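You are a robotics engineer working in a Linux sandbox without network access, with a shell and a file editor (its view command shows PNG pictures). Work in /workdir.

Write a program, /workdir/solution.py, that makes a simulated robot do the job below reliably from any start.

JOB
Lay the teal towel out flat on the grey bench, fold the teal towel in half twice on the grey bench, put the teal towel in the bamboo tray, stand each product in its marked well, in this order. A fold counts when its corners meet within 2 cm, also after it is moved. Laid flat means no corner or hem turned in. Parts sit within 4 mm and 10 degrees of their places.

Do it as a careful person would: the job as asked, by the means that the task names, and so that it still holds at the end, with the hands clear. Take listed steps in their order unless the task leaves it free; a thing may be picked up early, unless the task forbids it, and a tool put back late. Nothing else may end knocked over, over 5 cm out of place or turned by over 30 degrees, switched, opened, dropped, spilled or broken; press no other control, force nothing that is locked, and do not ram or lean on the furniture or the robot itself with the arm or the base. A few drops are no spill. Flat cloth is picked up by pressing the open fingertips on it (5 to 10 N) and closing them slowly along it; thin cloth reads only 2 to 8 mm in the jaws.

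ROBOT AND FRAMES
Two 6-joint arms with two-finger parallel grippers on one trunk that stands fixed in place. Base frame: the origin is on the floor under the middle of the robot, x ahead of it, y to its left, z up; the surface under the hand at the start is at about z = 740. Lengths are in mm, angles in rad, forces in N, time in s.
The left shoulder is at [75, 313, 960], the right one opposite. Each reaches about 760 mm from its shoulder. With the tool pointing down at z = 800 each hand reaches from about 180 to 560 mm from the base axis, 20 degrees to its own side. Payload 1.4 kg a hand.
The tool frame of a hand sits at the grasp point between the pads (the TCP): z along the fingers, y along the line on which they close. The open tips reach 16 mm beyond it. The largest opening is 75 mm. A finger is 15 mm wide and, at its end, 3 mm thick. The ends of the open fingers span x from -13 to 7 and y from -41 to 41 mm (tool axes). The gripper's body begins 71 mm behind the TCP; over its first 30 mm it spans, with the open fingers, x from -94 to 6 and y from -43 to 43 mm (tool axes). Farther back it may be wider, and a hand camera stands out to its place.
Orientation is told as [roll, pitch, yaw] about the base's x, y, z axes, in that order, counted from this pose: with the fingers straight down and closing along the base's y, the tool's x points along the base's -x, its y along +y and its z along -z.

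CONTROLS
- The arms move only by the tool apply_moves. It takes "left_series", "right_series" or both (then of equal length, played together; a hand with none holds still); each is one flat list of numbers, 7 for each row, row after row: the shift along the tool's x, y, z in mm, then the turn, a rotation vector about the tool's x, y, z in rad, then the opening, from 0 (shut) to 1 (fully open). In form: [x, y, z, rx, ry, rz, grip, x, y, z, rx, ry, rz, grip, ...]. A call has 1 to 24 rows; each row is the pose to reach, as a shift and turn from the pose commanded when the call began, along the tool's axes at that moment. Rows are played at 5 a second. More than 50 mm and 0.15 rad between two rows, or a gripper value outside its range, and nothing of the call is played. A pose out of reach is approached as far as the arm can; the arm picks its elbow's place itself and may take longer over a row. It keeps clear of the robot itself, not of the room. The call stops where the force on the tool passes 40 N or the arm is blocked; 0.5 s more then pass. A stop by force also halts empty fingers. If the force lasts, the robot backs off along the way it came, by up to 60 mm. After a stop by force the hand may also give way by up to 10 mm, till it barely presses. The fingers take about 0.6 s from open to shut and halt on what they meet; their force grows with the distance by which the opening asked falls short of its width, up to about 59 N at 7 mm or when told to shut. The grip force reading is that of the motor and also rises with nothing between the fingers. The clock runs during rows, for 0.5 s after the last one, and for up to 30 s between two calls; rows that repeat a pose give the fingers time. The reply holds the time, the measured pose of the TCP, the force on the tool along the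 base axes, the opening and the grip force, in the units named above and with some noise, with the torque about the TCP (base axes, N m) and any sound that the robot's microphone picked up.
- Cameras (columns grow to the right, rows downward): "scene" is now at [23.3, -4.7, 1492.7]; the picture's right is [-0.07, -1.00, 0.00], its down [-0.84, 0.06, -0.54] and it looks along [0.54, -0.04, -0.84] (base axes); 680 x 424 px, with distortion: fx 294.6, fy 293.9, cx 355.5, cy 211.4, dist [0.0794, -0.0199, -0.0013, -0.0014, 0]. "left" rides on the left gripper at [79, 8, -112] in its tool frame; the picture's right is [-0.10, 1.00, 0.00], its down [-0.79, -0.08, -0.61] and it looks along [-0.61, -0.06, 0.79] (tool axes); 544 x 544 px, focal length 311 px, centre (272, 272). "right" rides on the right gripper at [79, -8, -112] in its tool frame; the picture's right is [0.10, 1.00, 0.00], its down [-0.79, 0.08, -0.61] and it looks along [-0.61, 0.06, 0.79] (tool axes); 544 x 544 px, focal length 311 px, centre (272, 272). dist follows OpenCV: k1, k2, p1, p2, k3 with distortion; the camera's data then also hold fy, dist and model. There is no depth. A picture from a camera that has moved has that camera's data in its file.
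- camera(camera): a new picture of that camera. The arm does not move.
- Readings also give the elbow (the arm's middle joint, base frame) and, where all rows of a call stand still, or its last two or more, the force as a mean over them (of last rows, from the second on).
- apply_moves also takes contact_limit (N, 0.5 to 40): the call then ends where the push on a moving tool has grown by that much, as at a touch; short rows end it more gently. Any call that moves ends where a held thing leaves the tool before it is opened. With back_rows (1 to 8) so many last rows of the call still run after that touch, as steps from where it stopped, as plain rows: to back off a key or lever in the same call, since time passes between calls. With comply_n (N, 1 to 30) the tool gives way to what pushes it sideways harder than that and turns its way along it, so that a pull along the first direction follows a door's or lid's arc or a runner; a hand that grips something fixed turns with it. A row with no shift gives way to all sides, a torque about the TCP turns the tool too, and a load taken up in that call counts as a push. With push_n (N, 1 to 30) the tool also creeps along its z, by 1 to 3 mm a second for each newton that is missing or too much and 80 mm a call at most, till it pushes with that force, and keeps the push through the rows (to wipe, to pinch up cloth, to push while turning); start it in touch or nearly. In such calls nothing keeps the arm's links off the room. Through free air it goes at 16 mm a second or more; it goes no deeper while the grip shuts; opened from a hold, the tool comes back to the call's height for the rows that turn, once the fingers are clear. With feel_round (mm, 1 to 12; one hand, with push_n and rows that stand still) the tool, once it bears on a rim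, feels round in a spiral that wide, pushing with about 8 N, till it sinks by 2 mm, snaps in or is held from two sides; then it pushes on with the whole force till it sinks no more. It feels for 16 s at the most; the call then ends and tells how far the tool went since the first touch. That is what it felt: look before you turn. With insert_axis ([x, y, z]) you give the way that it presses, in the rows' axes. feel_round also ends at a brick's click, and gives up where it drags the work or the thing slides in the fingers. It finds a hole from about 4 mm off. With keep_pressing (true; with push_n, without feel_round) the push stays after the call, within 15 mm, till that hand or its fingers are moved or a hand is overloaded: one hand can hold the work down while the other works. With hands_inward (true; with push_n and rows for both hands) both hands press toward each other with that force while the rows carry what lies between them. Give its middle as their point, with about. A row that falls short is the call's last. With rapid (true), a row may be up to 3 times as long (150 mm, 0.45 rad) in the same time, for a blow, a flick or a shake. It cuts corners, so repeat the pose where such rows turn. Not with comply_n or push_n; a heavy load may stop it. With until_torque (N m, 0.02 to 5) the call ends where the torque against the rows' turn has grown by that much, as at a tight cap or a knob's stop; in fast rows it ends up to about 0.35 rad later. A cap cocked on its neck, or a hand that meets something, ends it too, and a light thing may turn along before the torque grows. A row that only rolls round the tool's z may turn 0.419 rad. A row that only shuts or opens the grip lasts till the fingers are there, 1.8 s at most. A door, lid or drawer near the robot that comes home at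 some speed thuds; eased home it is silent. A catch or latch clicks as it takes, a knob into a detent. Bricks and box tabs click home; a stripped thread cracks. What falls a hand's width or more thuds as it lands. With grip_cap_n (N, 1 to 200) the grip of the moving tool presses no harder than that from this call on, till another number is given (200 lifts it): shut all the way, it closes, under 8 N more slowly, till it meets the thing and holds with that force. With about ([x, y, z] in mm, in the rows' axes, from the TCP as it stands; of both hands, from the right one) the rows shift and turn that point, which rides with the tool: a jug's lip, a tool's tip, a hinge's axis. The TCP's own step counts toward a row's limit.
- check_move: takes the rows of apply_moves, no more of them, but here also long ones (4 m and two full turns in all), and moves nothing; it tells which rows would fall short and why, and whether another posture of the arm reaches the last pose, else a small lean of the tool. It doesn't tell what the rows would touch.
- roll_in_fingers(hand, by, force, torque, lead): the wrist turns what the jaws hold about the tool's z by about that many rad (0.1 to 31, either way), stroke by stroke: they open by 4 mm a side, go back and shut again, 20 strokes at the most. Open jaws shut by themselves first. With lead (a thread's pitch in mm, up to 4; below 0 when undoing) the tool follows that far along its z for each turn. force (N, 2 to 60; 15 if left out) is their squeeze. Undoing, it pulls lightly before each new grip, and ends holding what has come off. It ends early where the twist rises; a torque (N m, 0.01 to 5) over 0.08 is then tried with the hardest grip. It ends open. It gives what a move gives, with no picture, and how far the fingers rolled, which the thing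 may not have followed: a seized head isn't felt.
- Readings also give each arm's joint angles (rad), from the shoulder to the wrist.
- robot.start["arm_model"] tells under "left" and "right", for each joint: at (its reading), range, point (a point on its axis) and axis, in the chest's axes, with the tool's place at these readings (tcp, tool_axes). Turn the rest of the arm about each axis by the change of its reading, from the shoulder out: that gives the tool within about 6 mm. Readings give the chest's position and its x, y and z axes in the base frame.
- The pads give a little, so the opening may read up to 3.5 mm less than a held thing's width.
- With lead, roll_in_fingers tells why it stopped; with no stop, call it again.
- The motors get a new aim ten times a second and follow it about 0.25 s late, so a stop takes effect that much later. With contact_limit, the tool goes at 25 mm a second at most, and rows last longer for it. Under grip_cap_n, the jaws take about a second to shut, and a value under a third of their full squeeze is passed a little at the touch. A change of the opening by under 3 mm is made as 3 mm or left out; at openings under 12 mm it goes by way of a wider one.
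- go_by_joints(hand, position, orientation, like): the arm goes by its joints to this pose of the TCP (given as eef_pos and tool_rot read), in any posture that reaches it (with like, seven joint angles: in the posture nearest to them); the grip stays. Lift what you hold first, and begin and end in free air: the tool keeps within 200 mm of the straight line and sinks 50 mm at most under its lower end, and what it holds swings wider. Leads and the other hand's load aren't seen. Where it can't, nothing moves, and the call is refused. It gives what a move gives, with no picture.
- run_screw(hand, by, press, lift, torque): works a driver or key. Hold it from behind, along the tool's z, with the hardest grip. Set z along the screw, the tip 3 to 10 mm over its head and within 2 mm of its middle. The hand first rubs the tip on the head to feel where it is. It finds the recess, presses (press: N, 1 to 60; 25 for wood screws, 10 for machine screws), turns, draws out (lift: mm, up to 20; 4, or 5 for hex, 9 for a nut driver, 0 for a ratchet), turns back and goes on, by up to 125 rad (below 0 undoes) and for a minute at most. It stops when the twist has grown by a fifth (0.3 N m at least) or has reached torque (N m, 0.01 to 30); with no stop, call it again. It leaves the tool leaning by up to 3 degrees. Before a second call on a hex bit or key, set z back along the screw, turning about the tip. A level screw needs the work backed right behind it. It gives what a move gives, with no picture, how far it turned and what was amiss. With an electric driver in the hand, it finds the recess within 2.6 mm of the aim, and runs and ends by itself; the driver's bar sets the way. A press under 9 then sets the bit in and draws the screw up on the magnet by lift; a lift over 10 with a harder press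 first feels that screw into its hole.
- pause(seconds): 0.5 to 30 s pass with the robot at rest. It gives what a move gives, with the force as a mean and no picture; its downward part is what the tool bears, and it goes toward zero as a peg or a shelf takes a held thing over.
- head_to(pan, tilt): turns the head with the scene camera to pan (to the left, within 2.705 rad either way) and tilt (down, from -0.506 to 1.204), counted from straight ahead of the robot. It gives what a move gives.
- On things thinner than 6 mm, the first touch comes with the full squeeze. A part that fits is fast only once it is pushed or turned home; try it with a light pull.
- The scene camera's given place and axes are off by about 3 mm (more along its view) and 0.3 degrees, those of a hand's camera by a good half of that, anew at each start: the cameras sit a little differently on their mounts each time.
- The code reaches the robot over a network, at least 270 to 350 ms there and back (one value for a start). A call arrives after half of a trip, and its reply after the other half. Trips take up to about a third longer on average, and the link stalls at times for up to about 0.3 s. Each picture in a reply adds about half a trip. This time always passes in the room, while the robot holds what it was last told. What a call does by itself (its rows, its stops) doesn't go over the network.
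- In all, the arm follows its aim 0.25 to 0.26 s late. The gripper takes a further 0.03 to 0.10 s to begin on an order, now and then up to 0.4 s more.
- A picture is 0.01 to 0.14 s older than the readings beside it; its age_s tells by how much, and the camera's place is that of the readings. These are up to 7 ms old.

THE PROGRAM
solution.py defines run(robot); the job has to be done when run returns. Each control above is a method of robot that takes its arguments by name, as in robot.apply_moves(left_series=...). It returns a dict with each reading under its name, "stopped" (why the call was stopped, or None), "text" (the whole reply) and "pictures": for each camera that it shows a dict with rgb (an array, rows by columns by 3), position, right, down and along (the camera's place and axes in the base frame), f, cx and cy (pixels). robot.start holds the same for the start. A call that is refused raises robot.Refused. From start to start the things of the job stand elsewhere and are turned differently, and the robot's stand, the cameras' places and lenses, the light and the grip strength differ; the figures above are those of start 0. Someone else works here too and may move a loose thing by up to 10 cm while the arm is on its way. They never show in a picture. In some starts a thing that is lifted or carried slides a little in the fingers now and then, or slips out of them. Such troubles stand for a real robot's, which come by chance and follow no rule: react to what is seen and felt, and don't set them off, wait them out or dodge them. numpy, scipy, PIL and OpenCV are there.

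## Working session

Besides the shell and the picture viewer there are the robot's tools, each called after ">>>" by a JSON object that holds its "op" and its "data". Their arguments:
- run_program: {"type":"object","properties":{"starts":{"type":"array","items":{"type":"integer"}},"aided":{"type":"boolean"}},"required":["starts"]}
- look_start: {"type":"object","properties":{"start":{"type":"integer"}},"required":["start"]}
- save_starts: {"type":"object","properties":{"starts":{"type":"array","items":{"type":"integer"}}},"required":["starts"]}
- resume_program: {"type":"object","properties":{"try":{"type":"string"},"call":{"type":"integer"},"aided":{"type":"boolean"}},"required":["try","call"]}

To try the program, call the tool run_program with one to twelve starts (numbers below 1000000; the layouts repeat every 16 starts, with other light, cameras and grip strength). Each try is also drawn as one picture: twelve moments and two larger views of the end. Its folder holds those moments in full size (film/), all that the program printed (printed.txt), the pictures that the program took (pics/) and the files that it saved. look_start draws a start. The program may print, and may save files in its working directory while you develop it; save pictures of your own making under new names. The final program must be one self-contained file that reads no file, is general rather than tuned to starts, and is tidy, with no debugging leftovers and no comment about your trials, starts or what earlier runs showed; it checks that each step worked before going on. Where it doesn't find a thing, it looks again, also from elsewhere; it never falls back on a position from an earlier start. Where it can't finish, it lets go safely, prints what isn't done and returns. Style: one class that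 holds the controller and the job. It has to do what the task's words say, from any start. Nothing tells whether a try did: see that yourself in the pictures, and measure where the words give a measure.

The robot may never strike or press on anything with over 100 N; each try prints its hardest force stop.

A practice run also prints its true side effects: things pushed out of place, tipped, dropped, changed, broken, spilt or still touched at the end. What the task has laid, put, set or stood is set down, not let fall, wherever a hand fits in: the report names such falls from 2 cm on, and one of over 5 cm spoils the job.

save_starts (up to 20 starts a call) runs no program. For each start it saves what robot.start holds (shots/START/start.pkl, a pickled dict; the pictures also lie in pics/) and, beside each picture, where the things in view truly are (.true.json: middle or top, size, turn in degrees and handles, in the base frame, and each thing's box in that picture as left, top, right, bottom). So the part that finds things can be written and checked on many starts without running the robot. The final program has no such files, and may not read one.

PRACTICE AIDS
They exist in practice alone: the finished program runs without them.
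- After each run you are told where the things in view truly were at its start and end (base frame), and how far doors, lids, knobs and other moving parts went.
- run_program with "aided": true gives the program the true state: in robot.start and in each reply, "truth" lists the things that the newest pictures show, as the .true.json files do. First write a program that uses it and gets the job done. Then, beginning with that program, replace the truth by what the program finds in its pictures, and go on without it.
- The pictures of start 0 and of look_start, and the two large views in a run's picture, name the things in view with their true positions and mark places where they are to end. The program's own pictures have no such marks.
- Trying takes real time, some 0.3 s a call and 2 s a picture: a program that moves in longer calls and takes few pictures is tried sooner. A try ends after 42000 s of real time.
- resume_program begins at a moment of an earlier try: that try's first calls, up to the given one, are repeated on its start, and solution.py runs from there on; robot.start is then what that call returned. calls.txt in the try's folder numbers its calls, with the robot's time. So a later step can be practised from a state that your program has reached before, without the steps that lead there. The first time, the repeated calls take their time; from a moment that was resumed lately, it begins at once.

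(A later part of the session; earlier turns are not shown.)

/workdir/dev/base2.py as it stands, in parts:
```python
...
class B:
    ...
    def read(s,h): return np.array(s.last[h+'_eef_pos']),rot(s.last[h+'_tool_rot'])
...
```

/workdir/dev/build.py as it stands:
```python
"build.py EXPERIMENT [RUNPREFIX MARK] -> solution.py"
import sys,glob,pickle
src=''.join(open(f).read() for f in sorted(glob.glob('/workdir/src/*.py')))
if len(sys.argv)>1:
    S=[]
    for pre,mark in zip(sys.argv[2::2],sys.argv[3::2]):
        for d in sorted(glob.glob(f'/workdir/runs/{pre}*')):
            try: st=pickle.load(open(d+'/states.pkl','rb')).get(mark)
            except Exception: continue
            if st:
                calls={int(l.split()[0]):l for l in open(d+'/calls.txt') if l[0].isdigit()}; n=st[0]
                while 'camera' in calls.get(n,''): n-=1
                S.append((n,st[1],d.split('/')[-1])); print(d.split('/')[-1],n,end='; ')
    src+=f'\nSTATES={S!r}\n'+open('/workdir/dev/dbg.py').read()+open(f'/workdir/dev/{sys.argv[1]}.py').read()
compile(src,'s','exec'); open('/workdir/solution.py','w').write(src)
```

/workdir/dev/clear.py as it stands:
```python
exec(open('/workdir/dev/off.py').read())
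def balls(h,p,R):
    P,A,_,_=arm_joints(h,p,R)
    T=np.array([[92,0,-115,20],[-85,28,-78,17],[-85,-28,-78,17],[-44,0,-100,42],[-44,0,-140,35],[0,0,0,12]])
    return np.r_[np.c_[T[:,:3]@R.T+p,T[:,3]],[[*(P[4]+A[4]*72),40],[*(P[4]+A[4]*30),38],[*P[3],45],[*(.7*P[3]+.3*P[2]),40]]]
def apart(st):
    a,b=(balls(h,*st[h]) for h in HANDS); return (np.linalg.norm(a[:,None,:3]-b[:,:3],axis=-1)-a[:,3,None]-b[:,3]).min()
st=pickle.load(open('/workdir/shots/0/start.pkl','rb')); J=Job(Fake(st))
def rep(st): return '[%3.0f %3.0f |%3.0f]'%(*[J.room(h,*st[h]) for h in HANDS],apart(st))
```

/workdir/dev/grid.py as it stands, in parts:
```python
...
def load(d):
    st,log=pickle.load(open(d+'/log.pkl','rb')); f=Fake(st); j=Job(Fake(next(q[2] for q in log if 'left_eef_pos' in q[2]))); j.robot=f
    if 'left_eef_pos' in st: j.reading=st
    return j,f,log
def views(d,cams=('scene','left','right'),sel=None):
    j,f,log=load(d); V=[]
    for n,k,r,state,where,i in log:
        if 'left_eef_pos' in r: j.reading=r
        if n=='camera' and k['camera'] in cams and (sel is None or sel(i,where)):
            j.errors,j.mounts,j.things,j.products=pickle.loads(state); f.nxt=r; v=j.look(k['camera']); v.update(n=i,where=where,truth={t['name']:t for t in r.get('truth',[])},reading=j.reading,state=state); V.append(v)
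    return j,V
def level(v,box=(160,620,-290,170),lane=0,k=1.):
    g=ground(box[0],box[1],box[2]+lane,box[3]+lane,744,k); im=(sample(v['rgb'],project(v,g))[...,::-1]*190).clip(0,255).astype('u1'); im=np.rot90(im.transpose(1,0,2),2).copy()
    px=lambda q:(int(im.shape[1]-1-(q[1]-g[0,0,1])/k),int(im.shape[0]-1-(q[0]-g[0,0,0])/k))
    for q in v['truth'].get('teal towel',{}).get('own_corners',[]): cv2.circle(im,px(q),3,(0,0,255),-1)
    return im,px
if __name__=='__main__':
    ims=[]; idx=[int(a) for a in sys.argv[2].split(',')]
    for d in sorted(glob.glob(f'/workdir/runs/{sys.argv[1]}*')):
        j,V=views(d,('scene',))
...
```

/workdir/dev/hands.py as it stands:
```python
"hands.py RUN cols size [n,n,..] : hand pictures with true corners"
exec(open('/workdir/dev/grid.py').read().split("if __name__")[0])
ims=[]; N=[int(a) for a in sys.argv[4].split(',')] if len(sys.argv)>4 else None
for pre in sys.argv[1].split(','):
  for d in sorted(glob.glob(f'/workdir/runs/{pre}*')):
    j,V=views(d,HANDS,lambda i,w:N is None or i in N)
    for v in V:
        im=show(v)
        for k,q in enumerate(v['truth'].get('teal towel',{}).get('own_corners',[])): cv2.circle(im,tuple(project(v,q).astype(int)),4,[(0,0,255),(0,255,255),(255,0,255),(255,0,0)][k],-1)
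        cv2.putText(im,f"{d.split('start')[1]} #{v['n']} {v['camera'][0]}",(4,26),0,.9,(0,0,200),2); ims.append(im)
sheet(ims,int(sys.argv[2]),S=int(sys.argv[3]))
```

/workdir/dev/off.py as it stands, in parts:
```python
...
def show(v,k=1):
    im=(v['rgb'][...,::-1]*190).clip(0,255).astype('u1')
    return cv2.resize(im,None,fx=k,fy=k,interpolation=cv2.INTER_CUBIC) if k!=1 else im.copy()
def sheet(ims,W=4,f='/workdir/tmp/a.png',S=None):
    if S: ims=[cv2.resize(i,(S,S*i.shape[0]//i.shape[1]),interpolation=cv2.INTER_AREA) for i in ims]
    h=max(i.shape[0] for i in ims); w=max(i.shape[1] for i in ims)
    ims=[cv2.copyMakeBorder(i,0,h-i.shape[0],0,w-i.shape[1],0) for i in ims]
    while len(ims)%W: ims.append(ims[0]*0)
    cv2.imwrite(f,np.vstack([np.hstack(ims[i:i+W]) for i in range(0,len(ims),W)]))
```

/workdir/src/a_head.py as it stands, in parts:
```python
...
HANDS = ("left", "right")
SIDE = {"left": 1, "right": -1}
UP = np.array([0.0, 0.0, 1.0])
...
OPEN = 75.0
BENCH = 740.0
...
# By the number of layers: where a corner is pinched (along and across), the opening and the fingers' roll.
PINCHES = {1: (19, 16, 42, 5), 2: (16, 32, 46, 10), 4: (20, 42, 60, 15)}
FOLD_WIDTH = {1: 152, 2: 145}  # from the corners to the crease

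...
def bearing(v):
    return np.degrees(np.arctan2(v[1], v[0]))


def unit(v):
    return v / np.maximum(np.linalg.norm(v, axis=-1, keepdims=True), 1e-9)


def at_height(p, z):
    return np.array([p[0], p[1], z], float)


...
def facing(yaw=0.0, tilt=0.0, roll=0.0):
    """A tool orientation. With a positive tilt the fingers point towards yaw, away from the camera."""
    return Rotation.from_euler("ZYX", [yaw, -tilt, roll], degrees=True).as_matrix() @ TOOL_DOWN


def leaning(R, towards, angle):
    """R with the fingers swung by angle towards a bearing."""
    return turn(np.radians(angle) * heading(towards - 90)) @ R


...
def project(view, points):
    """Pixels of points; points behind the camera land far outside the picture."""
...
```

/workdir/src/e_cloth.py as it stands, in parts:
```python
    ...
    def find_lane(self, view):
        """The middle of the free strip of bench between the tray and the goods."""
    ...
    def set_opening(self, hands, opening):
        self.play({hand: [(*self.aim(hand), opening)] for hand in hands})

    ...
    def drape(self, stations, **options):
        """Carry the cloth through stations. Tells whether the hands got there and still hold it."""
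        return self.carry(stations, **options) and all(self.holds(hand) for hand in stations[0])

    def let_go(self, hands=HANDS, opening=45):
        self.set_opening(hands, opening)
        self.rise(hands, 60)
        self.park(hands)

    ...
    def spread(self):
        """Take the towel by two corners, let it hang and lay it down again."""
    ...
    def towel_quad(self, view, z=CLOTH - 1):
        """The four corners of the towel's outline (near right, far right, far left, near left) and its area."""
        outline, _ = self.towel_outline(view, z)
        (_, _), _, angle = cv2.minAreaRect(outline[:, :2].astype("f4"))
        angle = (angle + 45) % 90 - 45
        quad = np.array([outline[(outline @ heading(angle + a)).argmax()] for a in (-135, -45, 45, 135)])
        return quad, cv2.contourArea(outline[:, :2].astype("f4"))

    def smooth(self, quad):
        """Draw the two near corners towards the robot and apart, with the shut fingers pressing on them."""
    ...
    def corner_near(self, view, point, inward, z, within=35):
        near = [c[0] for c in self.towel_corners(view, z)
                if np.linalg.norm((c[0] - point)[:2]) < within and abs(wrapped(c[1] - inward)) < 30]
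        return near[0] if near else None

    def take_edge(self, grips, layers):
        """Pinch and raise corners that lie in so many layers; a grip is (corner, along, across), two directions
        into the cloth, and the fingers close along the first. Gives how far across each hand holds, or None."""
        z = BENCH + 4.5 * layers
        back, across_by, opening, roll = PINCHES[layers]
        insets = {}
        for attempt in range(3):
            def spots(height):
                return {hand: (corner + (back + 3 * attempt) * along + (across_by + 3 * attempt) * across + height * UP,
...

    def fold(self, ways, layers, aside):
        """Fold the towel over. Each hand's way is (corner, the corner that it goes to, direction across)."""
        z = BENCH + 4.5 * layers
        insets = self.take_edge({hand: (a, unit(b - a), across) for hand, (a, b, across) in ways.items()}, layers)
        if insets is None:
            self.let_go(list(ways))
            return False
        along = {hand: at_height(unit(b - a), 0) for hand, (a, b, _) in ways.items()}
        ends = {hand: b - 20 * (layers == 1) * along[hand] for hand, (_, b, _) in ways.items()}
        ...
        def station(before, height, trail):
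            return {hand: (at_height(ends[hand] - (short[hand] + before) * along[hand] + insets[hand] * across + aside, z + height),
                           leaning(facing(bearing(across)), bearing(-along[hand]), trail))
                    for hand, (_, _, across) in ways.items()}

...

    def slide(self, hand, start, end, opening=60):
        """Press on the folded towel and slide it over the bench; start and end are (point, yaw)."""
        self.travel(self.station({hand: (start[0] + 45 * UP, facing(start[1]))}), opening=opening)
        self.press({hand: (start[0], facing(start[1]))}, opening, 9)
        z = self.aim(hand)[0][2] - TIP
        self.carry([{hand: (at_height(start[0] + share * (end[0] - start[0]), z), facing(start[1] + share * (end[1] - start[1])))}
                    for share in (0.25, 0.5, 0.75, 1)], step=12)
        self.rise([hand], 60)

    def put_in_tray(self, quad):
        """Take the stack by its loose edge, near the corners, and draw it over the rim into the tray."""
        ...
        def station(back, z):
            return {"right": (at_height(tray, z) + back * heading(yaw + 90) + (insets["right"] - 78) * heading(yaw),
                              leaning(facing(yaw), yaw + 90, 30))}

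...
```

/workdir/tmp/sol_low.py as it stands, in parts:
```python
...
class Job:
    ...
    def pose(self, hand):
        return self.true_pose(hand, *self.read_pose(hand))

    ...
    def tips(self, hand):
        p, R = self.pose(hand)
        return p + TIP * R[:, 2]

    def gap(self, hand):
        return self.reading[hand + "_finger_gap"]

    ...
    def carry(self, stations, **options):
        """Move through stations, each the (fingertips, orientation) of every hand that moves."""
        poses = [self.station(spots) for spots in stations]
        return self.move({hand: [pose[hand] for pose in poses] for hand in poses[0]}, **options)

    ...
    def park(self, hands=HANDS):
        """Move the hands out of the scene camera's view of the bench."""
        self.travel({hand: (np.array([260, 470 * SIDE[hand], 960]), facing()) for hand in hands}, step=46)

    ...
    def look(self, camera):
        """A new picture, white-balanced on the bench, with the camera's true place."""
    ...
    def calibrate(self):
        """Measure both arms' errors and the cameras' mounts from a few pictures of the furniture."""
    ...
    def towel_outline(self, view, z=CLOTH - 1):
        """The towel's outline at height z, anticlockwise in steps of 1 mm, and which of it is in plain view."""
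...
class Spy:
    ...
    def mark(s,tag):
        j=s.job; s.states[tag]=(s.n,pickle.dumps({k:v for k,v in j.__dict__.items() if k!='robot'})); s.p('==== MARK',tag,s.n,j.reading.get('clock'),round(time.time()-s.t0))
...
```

View /workdir/tmp/a.png

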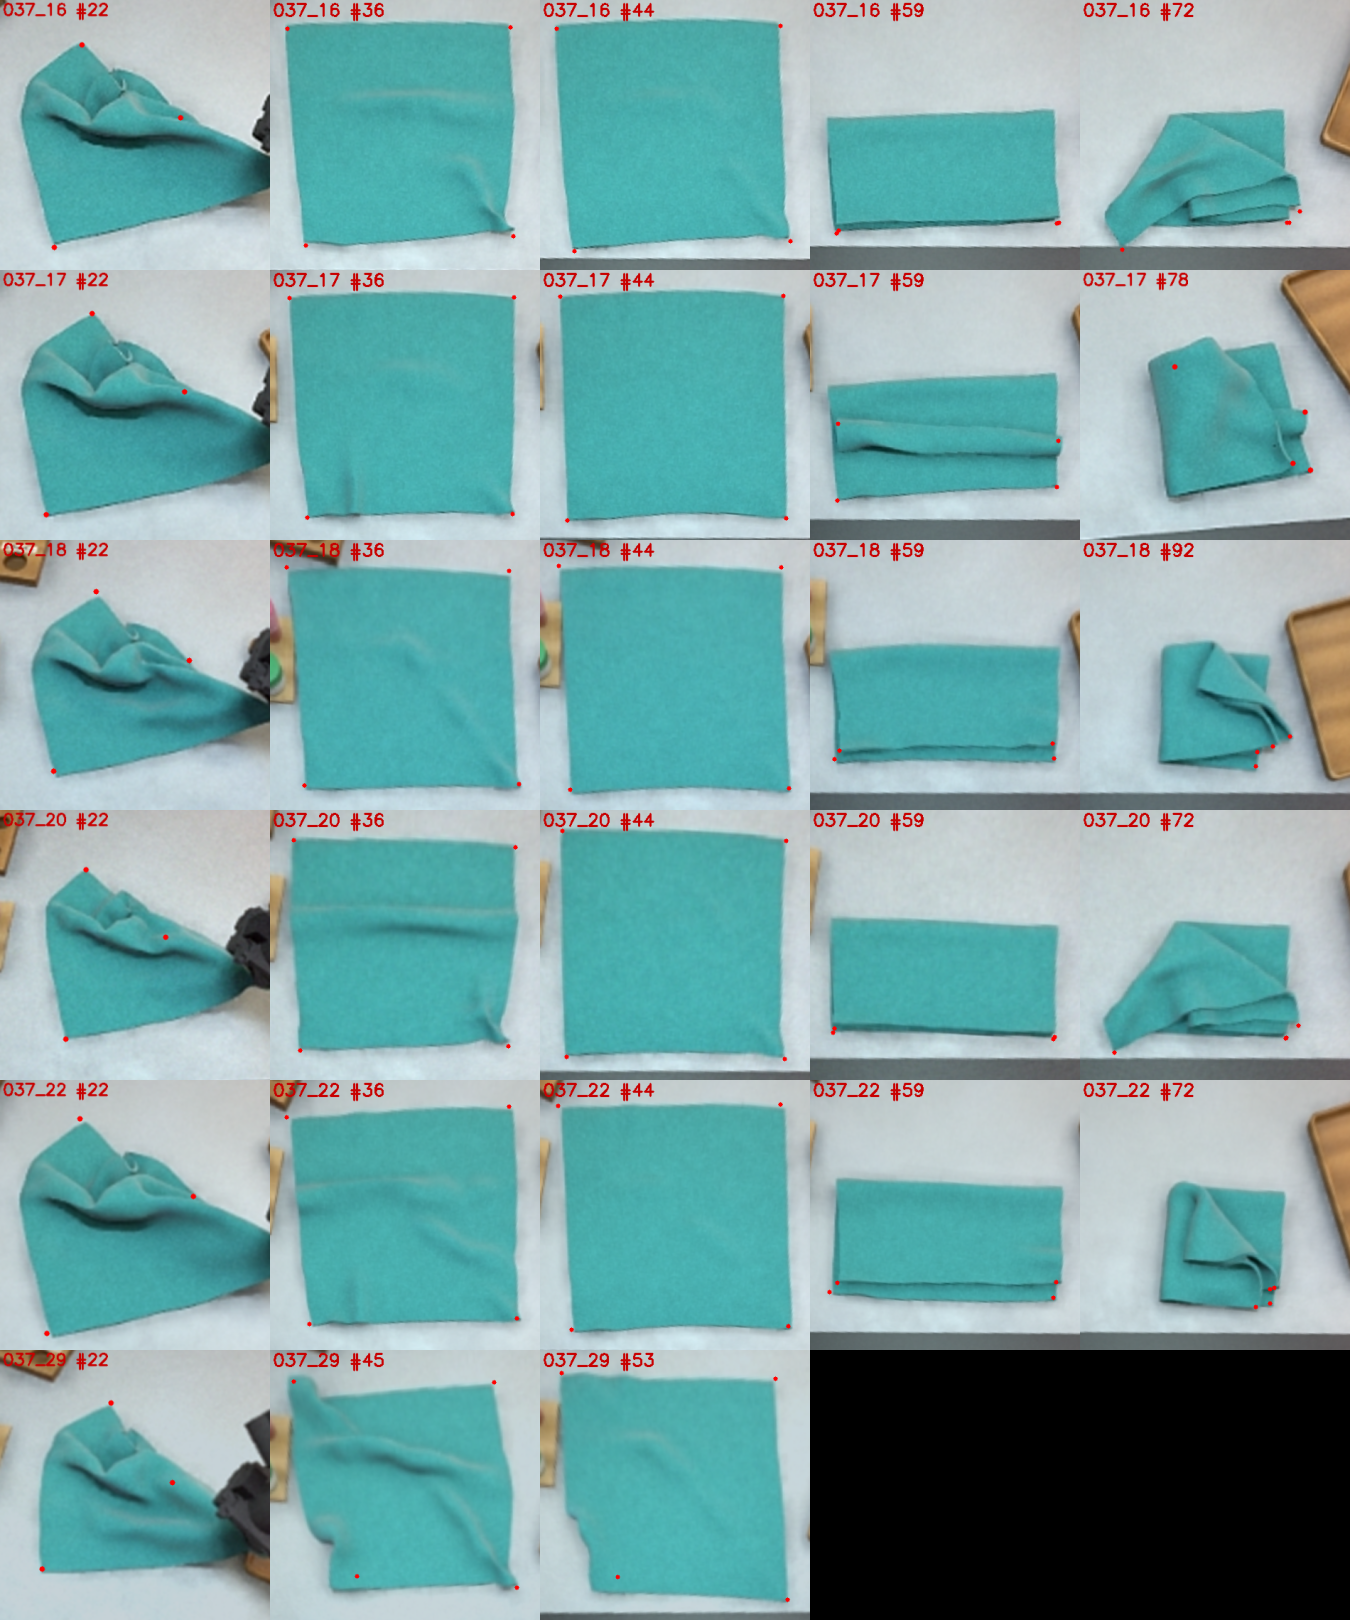

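```bash
cd /workdir && for s in 16 18 22; do echo $s; awk '$1>=46 && $1<=59' runs/037_start$s/out.txt | grep -vE "travel|park" | sed 's/err.*F/F/; s/F.*gap/g/; s/look.//; s/take_edge/te/; s/, /,/g' | cut -c1-125 | grep -vE "^(49|56|57) " ; done; python3 dev/hands.py 037_start16,037_start17,037_start22 6 260 53,54; grep -n "pinch/take_edge/fold r" runs/037_start*/out.txt | head -0
```

```text
16
46 cam right te/fold [[217,-209,751],[520,-195,743],[516,120,743],[203,95,744]] 751.0 0.99
47 cam left te/fold [[217,-209,751],[520,-195,743],[516,120,743],[203,95,744]] 751.0 0.99
48 109.8 press/pinch/te l tips [501.8 102.5 764.1] g 42.0
48 109.8 press/pinch/te r tips [ 507.2 -179.8  760.3] g 42.0
50 115.1 pinch/te/fold l tips [494.4  98.8 742. ] g 3.8
50 115.1 pinch/te/fold r tips [ 501.6 -181.4  744.4] g 3.8
51 116.3 carry/rise/te l tips [493.4  98.7 766.3] g 3.8
51 116.3 carry/rise/te r tips [ 502.2 -182.7  773.8] g 3.8
52 120.6 carry/drape/fold l tips [315.7  79.9 804.6] g 3.8
52 120.6 carry/drape/fold r tips [ 327.9 -191.4  805.5] g 3.8
53 cam right fold/_run_code [[228,-213,748],[326,-205,801],[314,98,803],[216,101,744]] 823.0 0.53
54 cam left fold/_run_code [[228,-213,748],[326,-205,801],[314,98,803],[216,101,744]] 823.0 0.53
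55 124.8 carry/drape/fold l tips [287.3  79.8 759.8] g 3.8
55 124.8 carry/drape/fold r tips [ 269.8 -202.3  756.8] g 3.8
59 cam scene tw/_run_code [[225,-212,748],[226,-215,758],[215,95,754],[211,98,745]] 758.0 0.51
18
46 cam right te/fold [[221,-189,749],[532,-178,743],[534,135,743],[219,119,744]] 751.0 0.99
47 cam left te/fold [[221,-189,749],[532,-178,743],[534,135,743],[219,119,744]] 751.0 0.99
48 117.0 press/pinch/te l tips [507.8 115.3 759.4] g 42.0
48 117.0 press/pinch/te r tips [ 506.3 -155.1  760.7] g 41.5
50 122.1 pinch/te/fold l tips [501.2 112.5 744.8] g 4.9
50 122.1 pinch/te/fold r tips [ 505.5 -149.9  745.9] g 4.9
51 123.9 carry/rise/te l tips [503.4 112.2 775.3] g 4.9
51 123.9 carry/rise/te r tips [ 508.7 -150.2  776.2] g 2.9
52 128.2 carry/drape/fold l tips [320.4  95.  804.6] g 4.9
52 128.2 carry/drape/fold r tips [ 323.4 -170.7  804.8] g 2.9
53 cam right fold/_run_code [[237,-192,748],[332,-189,802],[331,115,799],[238,125,744]] 818.0 0.52
54 cam left fold/_run_code [[237,-192,748],[332,-189,802],[331,115,799],[238,125,744]] 818.0 0.52
55 132.4 carry/drape/fold l tips [297.9  99.2 761.2] g 4.9
55 132.4 carry/drape/fold r tips [ 290.5 -163.2  759.3] g 2.6
59 cam scene tw/_run_code [[232,-190,747],[253,-188,762],[243,112,759],[231,119,744]] 762.0 0.52
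22
46 cam right te/fold [[219,-203,750],[531,-192,743],[529,121,743],[214,102,745]] 750.0 0.99
47 cam left te/fold [[219,-203,750],[531,-192,743],[529,121,743],[214,102,745]] 750.0 0.99
48 110.9 press/pinch/te l tips [504.9  98.8 761.5] g 42.1
48 110.9 press/pinch/te r tips [ 510.  -175.2  763. ] g 41.8
50 115.7 pinch/te/fold l tips [499.9  95.  745.3] g 5.0
50 115.7 pinch/te/fold r tips [ 503.2 -173.4  744.5] g 2.9
51 117.1 carry/rise/te l tips [500.3  94.4 774.7] g 5.0
51 117.1 carry/rise/te r tips [ 505.8 -172.9  772.8] g 2.9
52 121.4 carry/drape/fold l tips [319.7  76.4 805.3] g 5.0
52 121.4 carry/drape/fold r tips [ 322.1 -189.8  805.7] g 2.9
53 cam right fold/_run_code [[234,-203,748],[329,-207,804],[327,96,801],[233,112,745]] 819.0 0.54
54 cam left fold/_run_code [[234,-203,748],[329,-207,804],[327,96,801],[233,112,745]] 819.0 0.54
55 125.7 carry/drape/fold l tips [292.9  84.8 760.8] g 5.0
55 125.7 carry/drape/fold r tips [ 274.6 -183.7  755.9] g 2.9
59 cam scene tw/_run_code [[233,-202,747],[255,-206,758],[254,102,755],[241,113,745]] 762.0 0.53
```

View /workdir/tmp/a.png

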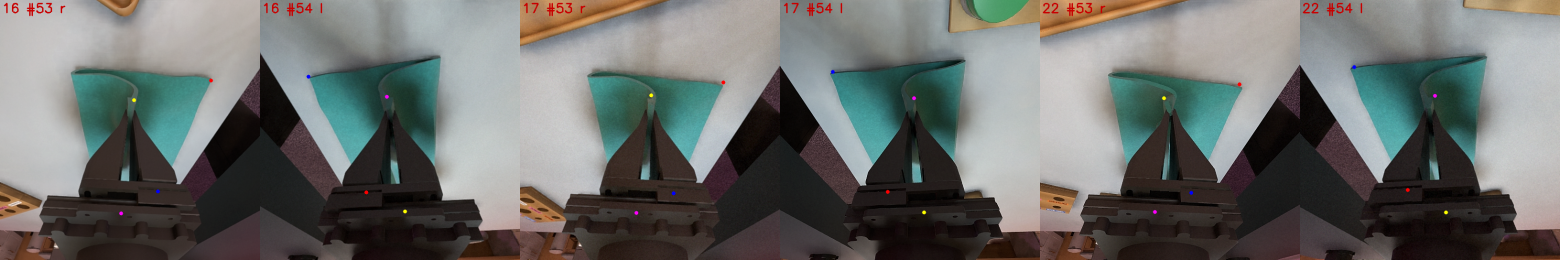

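```bash
cd /workdir && cat > tmp/l.py <<'E'
exec(open('/workdir/dev/grid.py').read().split("if __name__")[0])
ims=[]
for d in ('037_start16','037_start22'):
    j,V=views('/workdir/runs/'+d,HANDS,lambda i,w:i in(53,54))
    for v in V:
        im=show(v,2)
        for x in range(200,440,20):
            for z,c in ((744.5,(0,0,255)),):
                y=v['truth']['teal towel']['own_corners'][0 if v['camera']=='right' else 3][1]
                p=(project(v,[x,y,z])*2).astype(int); cv2.circle(im,tuple(p),3,c,-1)
                if x%100==0: cv2.putText(im,str(x),tuple(p+[0,-12]),0,.6,c,2)
        ims.append(im[180:620,170:950]); print(v['eye'],v['tool'][0])
sheet(ims,2)
E
python3 tmp/l.py
```

```text
[ 339.8  -280.39  926.95] [ 328.12 -192.72  821.42]
[321.79 168.66 926.24] [315.62  81.26 820.57]
[ 331.02 -279.28  925.53] [ 322.3  -191.21  821.59]
[329.28 168.13 926.87] [319.79  77.81 821.19]
```

View /workdir/tmp/a.png

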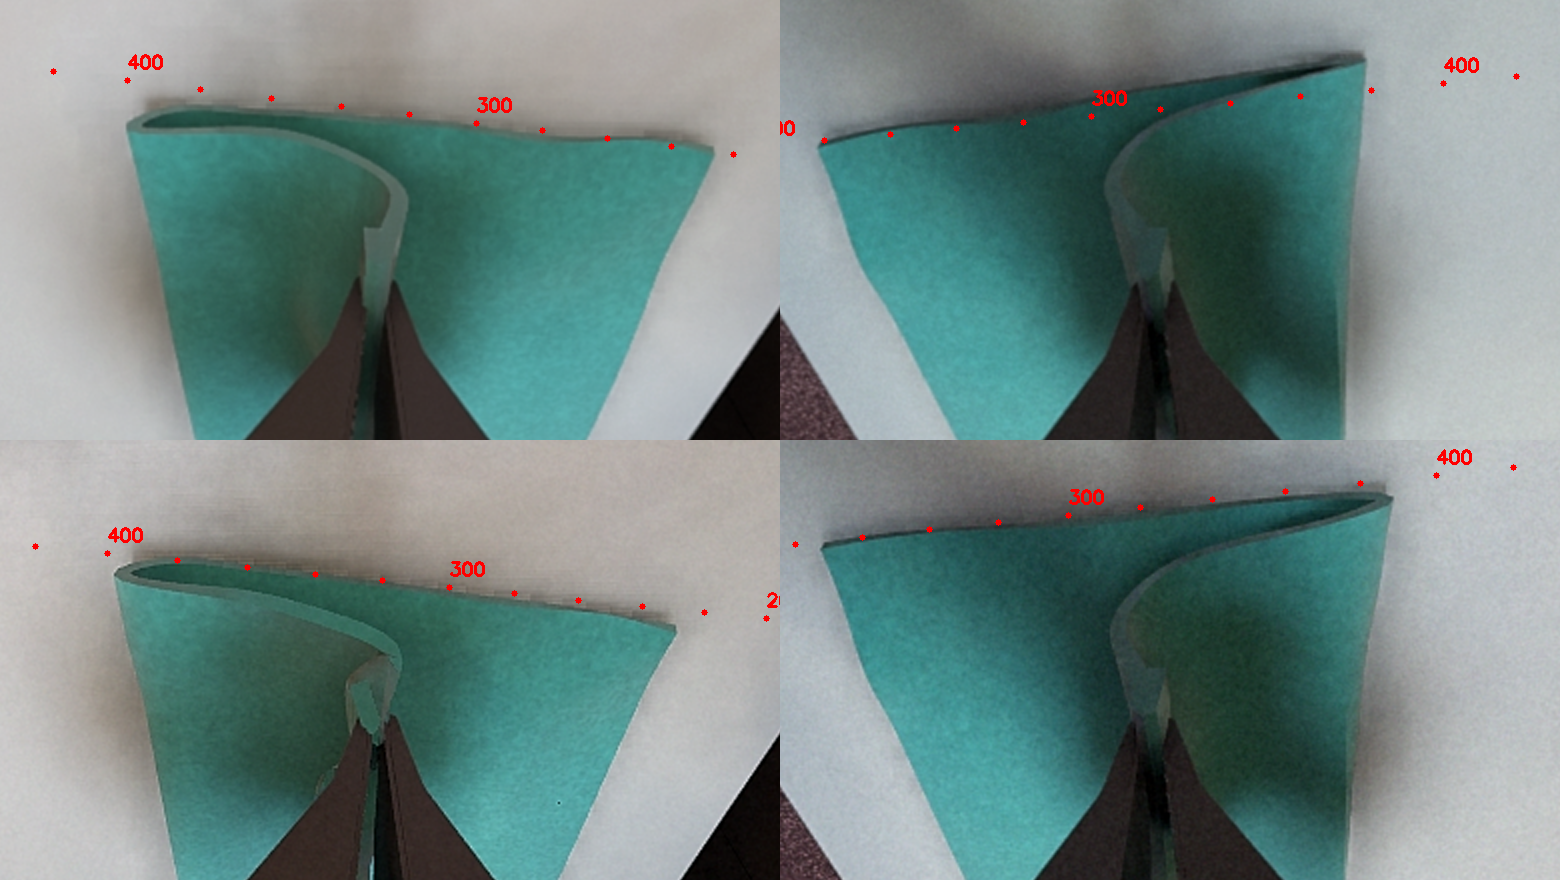

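```bash
cd /workdir && tail -n 14 dev/x4.py dev/x5.py dev/x6.py | cut -c1-330; for r in 023 024 025 026 027 028 029; do echo $r $(cat runs/${r}_*/printed.txt | cut -c1-200); done; cat > tmp/l.py <<'E'
exec(open('/workdir/dev/clear.py').read())
for half in (55,62):
 for x,trail,z in ((520,-8,745),(380,0,850),(290,10,790),(270,30,760)):
  for y0 in (-60,0):
    sp={h:(np.array([x,y0+half*SIDE[h],z*1.]),leaning(facing(-90*SIDE[h]),0,trail)) for h in HANDS}
    st=J.station(sp); print(half,x,y0,rep(st),[(st[h][1][:,2]*100).round().tolist() for h in HANDS])
E
python3 tmp/l.py
```

```text
==> dev/x4.py <==
def tw(j,s,tag):
    v=j.look('scene'); t=s.truth['teal towel']; c=np.array(t['own_corners']); q,a=j.towel_quad(v); s.mark(tag)
    D=np.linalg.norm(c[:,None,:2]-c[:,:2],axis=-1)[np.triu_indices(4,1)]
    print(tag,t['lies_open'],np.sort(D).astype(int)[:(0 if tag[0]=='s' else 2 if tag=='f1' else 6)],t['top_z'],end=' | '); return q
def main(j,s):
    q=tw(j,s,'smooth'); ways={}
    for h,a,b,o in(('right',q[1],q[0],q[2]),('left',q[2],q[3],q[1])):
        u=unit(b-a); w=unit(o-a); ways[h]=(a+24*u+15*w,b-40*u+15*w,bearing(u)+90*SIDE[h])
    ok=j.fold_over(ways,744,42,12); q=tw(j,s,'f1')
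    if not ok: return
    u=unit(q[0]-q[3]); w=unit(q[2]-q[3])
    ok=j.fold_over({'left':(q[3]+28*u+55*w,q[0]-45*u+55*w,bearing(u)+90)},749,46,10); q=tw(j,s,'f2')
    if not ok: return
    j.put_in_tray(q); tw(j,s,'tray')

==> dev/x5.py <==
    j.set_opening(HANDS,42); j.rise(HANDS,80); c=corners(j,s); s.mark('f1')
    for h in HANDS: print(h[0],'tips',(T[h]-c[idx[h][0]]).round(),'top-low',c[idx[h][0]]-c[idx[h][1]],end=' ')
    V=[(0,0,46,16),(10,1,46,16),(0,1,46,16),(25,1,46,16),(10,0,46,16),(0,0,60,24),('T',0,50,15),(10,1,60,22)]
    for k in range(6):
        roll,pl,gap,ins=V[(k+seed)%8]; spots={}
        for h in HANDS:
            q=c[list(idx[h])]; p=np.array([max(q[:,0].max()+28,262),q[:,1].mean(),749])+ins*W[h]
            spots[h]=(p,leaning(facing(A),A-90*SIDE[h],roll)) if roll!='T' else (p+(8,0,0),R[h])
        up={h:(p+50*UP,Q) for h,(p,Q) in spots.items()}; j.carry([up],opening=gap)
        j.pinch(spots,gap,14,{h:W[h]*pl for h in HANDS}); g={h:j.gap(h) for h in HANDS}; T={h:j.tips(h) for h in HANDS}; Q={h:j.aim(h)[1] for h in HANDS}
        j.drape([{h:(T[h]+z*UP+d*W[h],Q[h]) for h in HANDS} for z,d in((25,0),(65,10))],step=14); c1=corners(j,s)
        for h in HANDS: s.p('STUDY',h[0],roll,pl,gap,ins,'gap',g[h],j.gap(h),'z',c1[list(idx[h]),2],'before',c[idx[h][0]]-c[idx[h][1]])
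        j.carry([{h:(T[h]+8*UP-12*W[h],Q[h]) for h in HANDS}],step=14); j.set_opening(HANDS,gap); j.rise(HANDS,60); c=corners(j,s)
    j.park(); corners(j,s)

==> dev/x6.py <==
    j.look('scene'); return np.array(s.truth['teal towel']['own_corners'])
def main(j,s):
    j.reading=s.start; s.n=50; j.sent={h:j.read_pose(h) for h in HANDS}; j.opening={h:0 for h in HANDS}
    def both():
        for h in HANDS: j.look(h)
    both(); j.set_opening(HANDS,42); both(); j.rise(HANDS,20); both(); j.rise(HANDS,60); both(); c=corners(j,s)
    I={'left':(2,3),'right':(1,0)}
    for depth,inset,d in((3,22,(-20,0)),(8,22,(-20,0)),(14,22,(-20,0)),(5,70,(25,0)),(10,70,(25,0)),(6,22,(-20,0)),(6,25,(0,15)),(6,25,(0,-15))):
        spots={h:(at_height(c[I[h][0]]+(inset,-22*SIDE[h],0),750),facing(-70*SIDE[h],10)) for h in HANDS}
        j.carry([{h:(p+35*UP,R) for h,(p,R) in spots.items()}],opening=0); j.press(spots,0,depth); F={h:(j.reading[h+'_contact_force'][2],j.tips(h)[2].round()) for h in HANDS}; T={h:j.tips(h) for h in HANDS}
        j.move({h:[j.aim(h,(d[0],d[1]*SIDE[h],0))] for h in HANDS},step=6); T={h:j.tips(h)-T[h] for h in HANDS}; j.rise(HANDS,40); c1=corners(j,s)
        for h in HANDS: s.p('NUDGE',h[0],depth,inset,d,*F[h],'hand',T[h][:2].round(),'top',(c1-c)[I[h][0],:2],'low',(c1-c)[I[h][1],:2],'now',c1[I[h][0]]-c1[I[h][1]])
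        c=c1
    j.park(); corners(j,s)
023 smooth 0.99 [] 752.0 | f1 0.45 [46 86] 768.0 | f2 0.36 [ 55 65 87 256 301 302] 809.0 | tray 0.36 [ 55 65 87 256 301 302] 809.0 |
024 smooth 0.98 [] 751.0 | f1 0.5 [18 30] 762.0 | f2 0.5 [ 18 30 297 304 310 316] 762.0 |
025 l tips [52. -4. 3.] top-low [-11. -6. 9.] r tips [55. 18. 12.] top-low [-10. 0. 6.]
026 l tips [ 15. -22. 4.] top-low [32. 10. 12.] r tips [41. 8. 3.] top-low [ 6. 12. 9.]
027
028 smooth 0.99 [] 752.0 | f1 0.5 [87 93] 776.0 | f2 0.29 [27 56 74 80 85 97] 789.0 | tray 0.31 [ 23 80 88 197 202 226] 801.0 |
029 smooth 0.99 [] 751.0 | f1 0.51 [69 95] 771.0 | f2 0.27 [ 36 66 84 99 102 137] 795.0 | tray 0.32 [ 31 69 100 263 272 275] 800.0 |
55 520 -60 [  5  11 | 43] [[-8.0, -58.0, -81.0], [-14.0, 57.0, -81.0]]
55 520 0 [  7   7 | 39] [[-14.0, -57.0, -81.0], [-14.0, 57.0, -81.0]]
55 380 -60 [ 52  52 | 45] [[0.0, -57.0, -82.0], [0.0, 57.0, -82.0]]
55 380 0 [ 57  57 | 45] [[0.0, -57.0, -82.0], [0.0, 57.0, -82.0]]
55 290 -60 [ 31  23 | 37] [[17.0, -56.0, -81.0], [17.0, 56.0, -81.0]]
55 290 0 [ 30  30 | 37] [[17.0, -56.0, -81.0], [17.0, 56.0, -81.0]]
55 270 -60 [  4   4 | 14] [[50.0, -50.0, -71.0], [50.0, 50.0, -71.0]]
55 270 0 [  4   4 | 14] [[50.0, -50.0, -71.0], [50.0, 50.0, -71.0]]
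62 520 -60 [  9  10 | 41] [[-5.0, -55.0, -83.0], [-14.0, 50.0, -86.0]]
62 520 0 [  7   7 | 53] [[-14.0, -57.0, -81.0], [-14.0, 57.0, -81.0]]
62 380 -60 [ 48  49 | 37] [[0.0, -50.0, -87.0], [0.0, 50.0, -87.0]]
62 380 0 [ 52  52 | 37] [[0.0, -50.0, -87.0], [0.0, 50.0, -87.0]]
62 290 -60 [ 31  23 | 51] [[17.0, -56.0, -81.0], [17.0, 56.0, -81.0]]
62 290 0 [ 29  29 | 51] [[17.0, -56.0, -81.0], [17.0, 56.0, -81.0]]
62 270 -60 [  4   4 | 21] [[50.0, -50.0, -71.0], [55.0, 44.0, -71.0]]
62 270 0 [  4   4 | 28] [[50.0, -50.0, -71.0], [50.0, 50.0, -71.0]]
```

```bash
cd /workdir && cat > tmp/l.py <<'E'
exec(open('/workdir/dev/grid.py').read().split("if __name__")[0])
for d in ('037_start16','037_start20','037_start17','037_start22','037_start18','030_start7'):
    j,f,log=load('/workdir/runs/'+d); c=None
    for n,k,r,state,where,i in log:
        if 'left_eef_pos' in r: j.reading=r
        t={t['name']:t for t in r.get('truth',[])}.get('teal towel')
        if n=='camera' and t: c=np.array(t['own_corners'])
        if 'pinch' in where and i>60 and 'put_in_tray' not in where and 'right_series' in k and 'left_series' not in k and 'reach' not in r['text']:
            j.errors,j.mounts,j.things,j.products=pickle.loads(state); p,R=j.pose('right'); g=j.gap('right'); T=j.tips('right')
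            print(d,i,where[0],'z',R[:,2],'gap',g,'fingers',(T+R[:,1]*g/2).round(),(T-R[:,1]*g/2).round(),'corners',c[2:,:2].tolist())
E
python3 tmp/l.py
```

```text
037_start16 62 press z [-0.1  -0.27 -0.96] gap 45.8 fingers [256.  98. 759.] [244.  56. 772.] corners [[215.0, 95.0], [211.0, 98.0]]
037_start16 63 press z [-0.1  -0.27 -0.96] gap 45.5 fingers [257.  99. 749.] [245.  57. 762.] corners [[215.0, 95.0], [211.0, 98.0]]
037_start16 64 pinch z [-0.11 -0.23 -0.97] gap 3.8 fingers [250.  72. 751.] [249.  69. 752.] corners [[215.0, 95.0], [211.0, 98.0]]
037_start16 75 press z [-0.06  0.25 -0.97] gap 59.5 fingers [ 281. -175.  780.] [ 292. -232.  764.] corners [[242.0, -231.0], [188.0, 19.0]]
037_start16 76 press z [-0.06  0.25 -0.97] gap 59.5 fingers [ 283. -177.  758.] [ 293. -234.  743.] corners [[242.0, -231.0], [188.0, 19.0]]
037_start20 62 press z [-0.11 -0.26 -0.96] gap 45.9 fingers [264. 107. 760.] [248.  66. 773.] corners [[232.0, 98.0], [226.0, 100.0]]
037_start20 63 press z [-0.11 -0.26 -0.96] gap 45.9 fingers [264. 106. 744.] [248.  65. 757.] corners [[232.0, 98.0], [226.0, 100.0]]
037_start20 64 pinch z [-0.12 -0.23 -0.97] gap 5.3 fingers [254.  76. 747.] [252.  71. 749.] corners [[232.0, 98.0], [226.0, 100.0]]
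037_start20 75 press z [-0.03  0.26 -0.97] gap 59.7 fingers [ 276. -172.  781.] [ 283. -230.  766.] corners [[236.0, -229.0], [198.0, 30.0]]
037_start20 76 press z [-0.04  0.26 -0.97] gap 59.7 fingers [ 276. -172.  756.] [ 283. -230.  741.] corners [[236.0, -229.0], [198.0, 30.0]]
037_start17 62 press z [-0.09 -0.28 -0.96] gap 46.1 fingers [253. 115. 757.] [241.  73. 770.] corners [[323.0, 109.0], [215.0, 110.0]]
037_start17 63 press z [-0.09 -0.27 -0.96] gap 45.7 fingers [255. 120. 747.] [243.  78. 760.] corners [[323.0, 109.0], [215.0, 110.0]]
037_start17 64 pinch z [-0.1  -0.24 -0.97] gap 0.0 fingers [249.  90. 748.] [249.  90. 748.] corners [[323.0, 109.0], [215.0, 110.0]]
037_start17 68 press z [ 0.01 -0.26 -0.96] gap 51.8 fingers [238. 111. 757.] [259.  65. 770.] corners [[327.0, 100.0], [213.0, 102.0]]
037_start17 69 press z [ 0.02 -0.26 -0.97] gap 51.5 fingers [238. 112. 746.] [259.  66. 759.] corners [[327.0, 100.0], [213.0, 102.0]]
037_start17 70 pinch z [ 0.02 -0.25 -0.97] gap 4.3 fingers [246.  74. 748.] [247.  71. 749.] corners [[327.0, 100.0], [213.0, 102.0]]
037_start17 81 press z [-0.02  0.26 -0.97] gap 60.1 fingers [ 275. -152.  782.] [ 279. -210.  766.] corners [[360.0, -70.0], [242.0, -185.0]]
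037_start17 82 press z [-0.02  0.26 -0.97] gap 59.8 fingers [ 273. -152.  756.] [ 277. -210.  741.] corners [[360.0, -70.0], [242.0, -185.0]]
037_start22 62 press z [-0.06 -0.16 -0.99] gap 45.7 fingers [271. 128. 762.] [254.  86. 770.] corners [[254.0, 102.0], [241.0, 113.0]]
037_start22 63 press z [-0.05 -0.15 -0.99] gap 45.4 fingers [268. 131. 745.] [251.  89. 753.] corners [[254.0, 102.0], [241.0, 113.0]]
037_start22 64 pinch z [-0.06 -0.13 -0.99] gap 6.1 fingers [256. 105. 749.] [254.  99. 750.] corners [[254.0, 102.0], [241.0, 113.0]]
037_start22 75 press z [-0.09  0.2  -0.98] gap 60.1 fingers [ 264. -136.  778.] [ 256. -195.  767.] corners [[245.0, -186.0], [220.0, -166.0]]
037_start22 76 press z [-0.09  0.2  -0.98] gap 60.1 fingers [ 262. -135.  752.] [ 254. -194.  741.] corners [[245.0, -186.0], [220.0, -166.0]]
037_start18 62 press z [-0.02 -0.06 -1.  ] gap 45.6 fingers [252. 136. 758.] [237.  93. 761.] corners [[243.0, 112.0], [231.0, 119.0]]
037_start18 63 press z [-0.   -0.04 -1.  ] gap 45.6 fingers [253. 141. 750.] [238.  98. 752.] corners [[243.0, 112.0], [231.0, 119.0]]
037_start18 75 press z [-0.01 -0.07 -1.  ] gap 52.0 fingers [253. 140. 750.] [236.  91. 754.] corners [[242.0, 119.0], [231.0, 123.0]]
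037_start18 95 press z [-0.03  0.2  -0.98] gap 60.1 fingers [ 285. -170.  775.] [ 300. -227.  763.] corners [[263.0, -217.0], [249.0, -193.0]]
037_start18 96 press z [-0.03  0.2  -0.98] gap 59.9 fingers [ 284. -162.  750.] [ 299. -219.  738.] corners [[263.0, -217.0], [249.0, -193.0]]
030_start7 69 press z [-0.08 -0.27 -0.96] gap 45.8 fingers [264.  88. 755.] [258.  44. 768.] corners [[238.0, 79.0], [228.0, 83.0]]
030_start7 70 press z [-0.08 -0.27 -0.96] gap 45.5 fingers [265.  89. 743.] [259.  45. 756.] corners [[238.0, 79.0], [228.0, 83.0]]
030_start7 71 pinch z [-0.1  -0.26 -0.96] gap 5.5 fingers [258.  55. 749.] [258.  50. 751.] corners [[238.0, 79.0], [228.0, 83.0]]
```

```bash
cd /workdir && python3 - <<'E'
f='src/a_head.py'; s=open(f).read()
s=s.replace("PINCHES = {1: (19, 16, 42, 5), 2: (16, 32, 46, 10), 4: (20, 42, 60, 15)}","PINCHES = {1: (19, 16, 42, 5), 2: (15, 22, 52, 10), 4: (20, 42, 60, 15)}")
s=s.replace("FOLD_WIDTH = {1: 152, 2: 145}","FOLD_WIDTH = {1: 150, 2: 153}")
open(f,'w').write(s)
f='src/e_cloth.py'; s=open(f).read()
a=s.index("    def fold(self"); b=s.index("    def slide(")
s=s[:a]+'''    def fold(self, quad, layers, aside):
        """Fold the far edge onto the near one. The hands go on till the crease lies at its due distance from the
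        near corners, then open and brush the hem flat."""
        z = BENCH + 4.5 * layers
        along = unit(quad[0] + quad[3] - quad[1] - quad[2])
        across = {hand: SIDE[hand] * np.cross(UP, along) for hand in HANDS}
        ends = {"right": quad[0], "left": quad[3]}
        starts = {"right": quad[1], "left": quad[2]}
        insets = self.take_edge({hand: (starts[hand], along, across[hand]) for hand in HANDS}, layers)
        if insets is None:
            self.let_go()
            return False
        short = dict.fromkeys(HANDS, 80)

        def station(before, height, trail=10):
            return {hand: (at_height(ends[hand] - (short[hand] + before) * along + insets[hand] * across[hand] + aside,
                                     z + height), leaning(facing(bearing(across[hand])), bearing(-along), trail))
                    for hand in HANDS}

        low = 20 + 6 * layers
        held = self.drape([station(145, 65, 0), station(85, 80, 0), station(35, 55), station(0, low)], step=14)
        for _ in range(5):
            advance = {}
            for hand in HANDS if held else ():
                view = self.look(hand)
                corner = self.corner_near(view, ends[hand], bearing(across[hand] - along), z - 1, 45)
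                if corner is not None:
                    outline = self.towel_outline(view, z + 3)[0] - corner
                    width = (outline[abs(outline @ across[hand] - 25) < 15] @ -along).max()
                    advance[hand] = np.clip(1.7 * (width - FOLD_WIDTH[layers]), 0, 30)
                    self.robot.p('W', hand, corner, width.round(1), (self.tips(hand) - corner).round(), insets[hand].round())
                    short[hand] += (corner - ends[hand]) @ along * (width < FOLD_WIDTH[layers]) - advance[hand]
                    ends[hand] = corner
            if not advance or max(advance.values()) < 3 or min(short.values()) < 0:
                break
            held = self.drape([station(0, low)], step=8)
        brush = 8 + 6 * layers
        self.carry([station(-5, brush + 3, 15)], step=8)
        self.set_opening(HANDS, 36)
        self.carry([station(-20, brush, 5), station(-50, brush, 0), station(-55, 70, 0)], step=10)
        return held

'''+s[b:]
open(f,'w').write(s)
E
cat > dev/x10.py <<'E'
def tw(j,s,tag,n=1):
    j.park(); v=j.look('scene'); t=s.truth['teal towel']; c=np.array(t['own_corners']); q,a=j.towel_quad(v,740+4*n); s.mark(tag)
    L=np.linalg.norm(q-np.roll(q,-1,0),axis=1).astype(int).tolist()
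    if tag[0]=='s': print(tag,t['lies_open'],round(a/315**2,2),end=' | '); return q,a
    if tag in('f1','turned'): x=[(c[1]-c[0]).astype(int).tolist(),(c[2]-c[3]).astype(int).tolist()]
    else:
        x=(c-c[3])[[2,1,0]].astype(int).tolist()+[int(np.linalg.norm(c[:,None,:2]-c[:,:2],axis=-1).max())]
    print(tag,str(x).replace(' ',''),L,end=' | '); return q,a
def main(j,s):
    stage=STAGE
    if not STATE:
        s.p('cal',j.calibrate().round(2).tolist(),j.things); j.park(); j.lane=j.find_lane(j.look('scene')); s.p('lane',j.lane); s.mark('cal')
    if stage<1:
        if not j.spread(): tw(j,s,'sfail'); return
        q,a=tw(j,s,'spread'); j.smooth(q)
    if stage<2:
        q,a=tw(j,s,'smooth')
        if a<.95*315**2: return
        if not j.fold(q,1,np.array([0,7,0])): print('nofold')
    if stage<3:
        q,a=tw(j,s,'f1',2)
        if a>.6*315**2: return
        c=at_height(q.mean(0),749); a=bearing(q[2]+q[3]-q[0]-q[1])-90; j.slide('right',(c,a-10),(np.array([385,j.lane,749.]),80),OPEN)
    if stage<4:
        q,a=tw(j,s,'turned',2)
        if not j.fold(q,2,0): print('nofold')
    q,a=tw(j,s,'f2',3)
    if a>.32*315**2: return
    j.put_in_tray(q); tw(j,s,'tray',4)
STAGE=1
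E
python3 dev/build.py x10 037 smooth
```

```text
037_start16 43; 037_start17 43; 037_start18 43; 037_start20 43; 037_start22 43; 037_start29 52; 
```

```bash
cd /workdir && sed -i 's/ @ along \* (width < FOLD_WIDTH\[layers\]) - advance/ @ along - advance/' src/e_cloth.py && python3 dev/build.py x10 037 smooth; cat > dev/flog.sh <<'E'
# flog.sh RUNDIR FROM : compact fold log
awk -v n=$2 '{if($1+0>0)k=$1+0} k>=n' $1/out.txt | grep -E "^W|[0-9] pinch|>>|cam right fold|cam scene|Error" | sed 's/err.*gap/g/; s/look.//; s/take_edge/te/; s/, /,/g; s/._run_code//; s/  */ /g; s/\.[0-9]//g' | cut -c1-${3:-130}
E
```

```text
037_start16 43; 037_start17 43; 037_start18 43; 037_start20 43; 037_start22 43; 037_start29 52; 
```

>>> {"op": "resume_program", "data": {"try": "037_start22", "call": 43, "aided": true}}

```text
start 22: the program ran to its end; ended at 191 s after 46 calls; force stops 0; side effects: none; picture: runs/038_start22/film.png
truly, at the start (base frame, mm): teal towel middle [404.0, 1.0, 758.0], its own corners [[280.0, -23.0, 743.0], [403.0, -98.0, 743.0], [526.0, -28.0, 743.0], [370.0, 110.0, 743.0]], 35% lying open; grey bench top [600.0, -55.0, 740.0], turned -90.0 degrees; facial tray top [407.0, -379.0, 745.0], turned -73.0 degrees; facial caddy middle [656.0, 152.0, 750.0], turned 155.0 degrees; small cleanser bottle middle [472.0, 240.0, 792.0], turned -99.0 degrees; small toner bottle middle [461.0, 173.0, 788.0], turned -99.0 degrees; small serum bottle middle [482.0, 307.0, 781.0], turned -99.0 degrees; small mask jar middle [394.0, 183.0, 769.0], turned -99.0 degrees; small cream jar middle [415.0, 318.0, 768.0], turned -99.0 degrees; small eye gel vial middle [404.0, 251.0, 776.0], turned -99.0 degrees; bamboo tray middle [407.0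, -379.0, 751.0], turned -73.0 degrees; goods board middle [438.0, 245.0, 744.0], turned -99.0 degrees
truly, at the end (base frame, mm): teal towel middle [374.0, -67.0, 747.0], its own corners [[525.0, -146.0, 747.0], [511.0, -172.0, 751.0], [206.0, -129.0, 752.0], [213.0, -106.0, 743.0]], 53% lying open; grey bench top [600.0, -55.0, 740.0], turned -90.0 degrees; facial tray top [407.0, -379.0, 745.0], turned -73.0 degrees; facial caddy middle [656.0, 152.0, 750.0], turned 155.0 degrees; small cleanser bottle middle [472.0, 240.0, 792.0], turned -99.0 degrees; small toner bottle middle [461.0, 173.0, 788.0], turned -99.0 degrees; small serum bottle middle [482.0, 307.0, 781.0], turned -99.0 degrees; small mask jar middle [394.0, 183.0, 769.0], turned -99.0 degrees; small cream jar middle [415.0, 318.0, 768.0], turned -99.0 degrees; small eye gel vial middle [404.0, 251.0, 776.0], turned -99.0 degrees; bamboo tray middle [407.0, -379.0, 751.0], turned -73.0 degrees; goods board middle [438.0, 245.0, 744.0], turned -99.0 degrees
smooth 0.99 0.98 | f1 [[-28,10,5],[-23,3,9]] [161, 317, 160, 305] | turned [[-14,-26,4],[-7,-23,9]] [304, 159, 311, 158] | nofold
f2 [[-7,-23,9],[298,-66,8],[312,-40,4],319] [303, 157, 309, 157] |
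```

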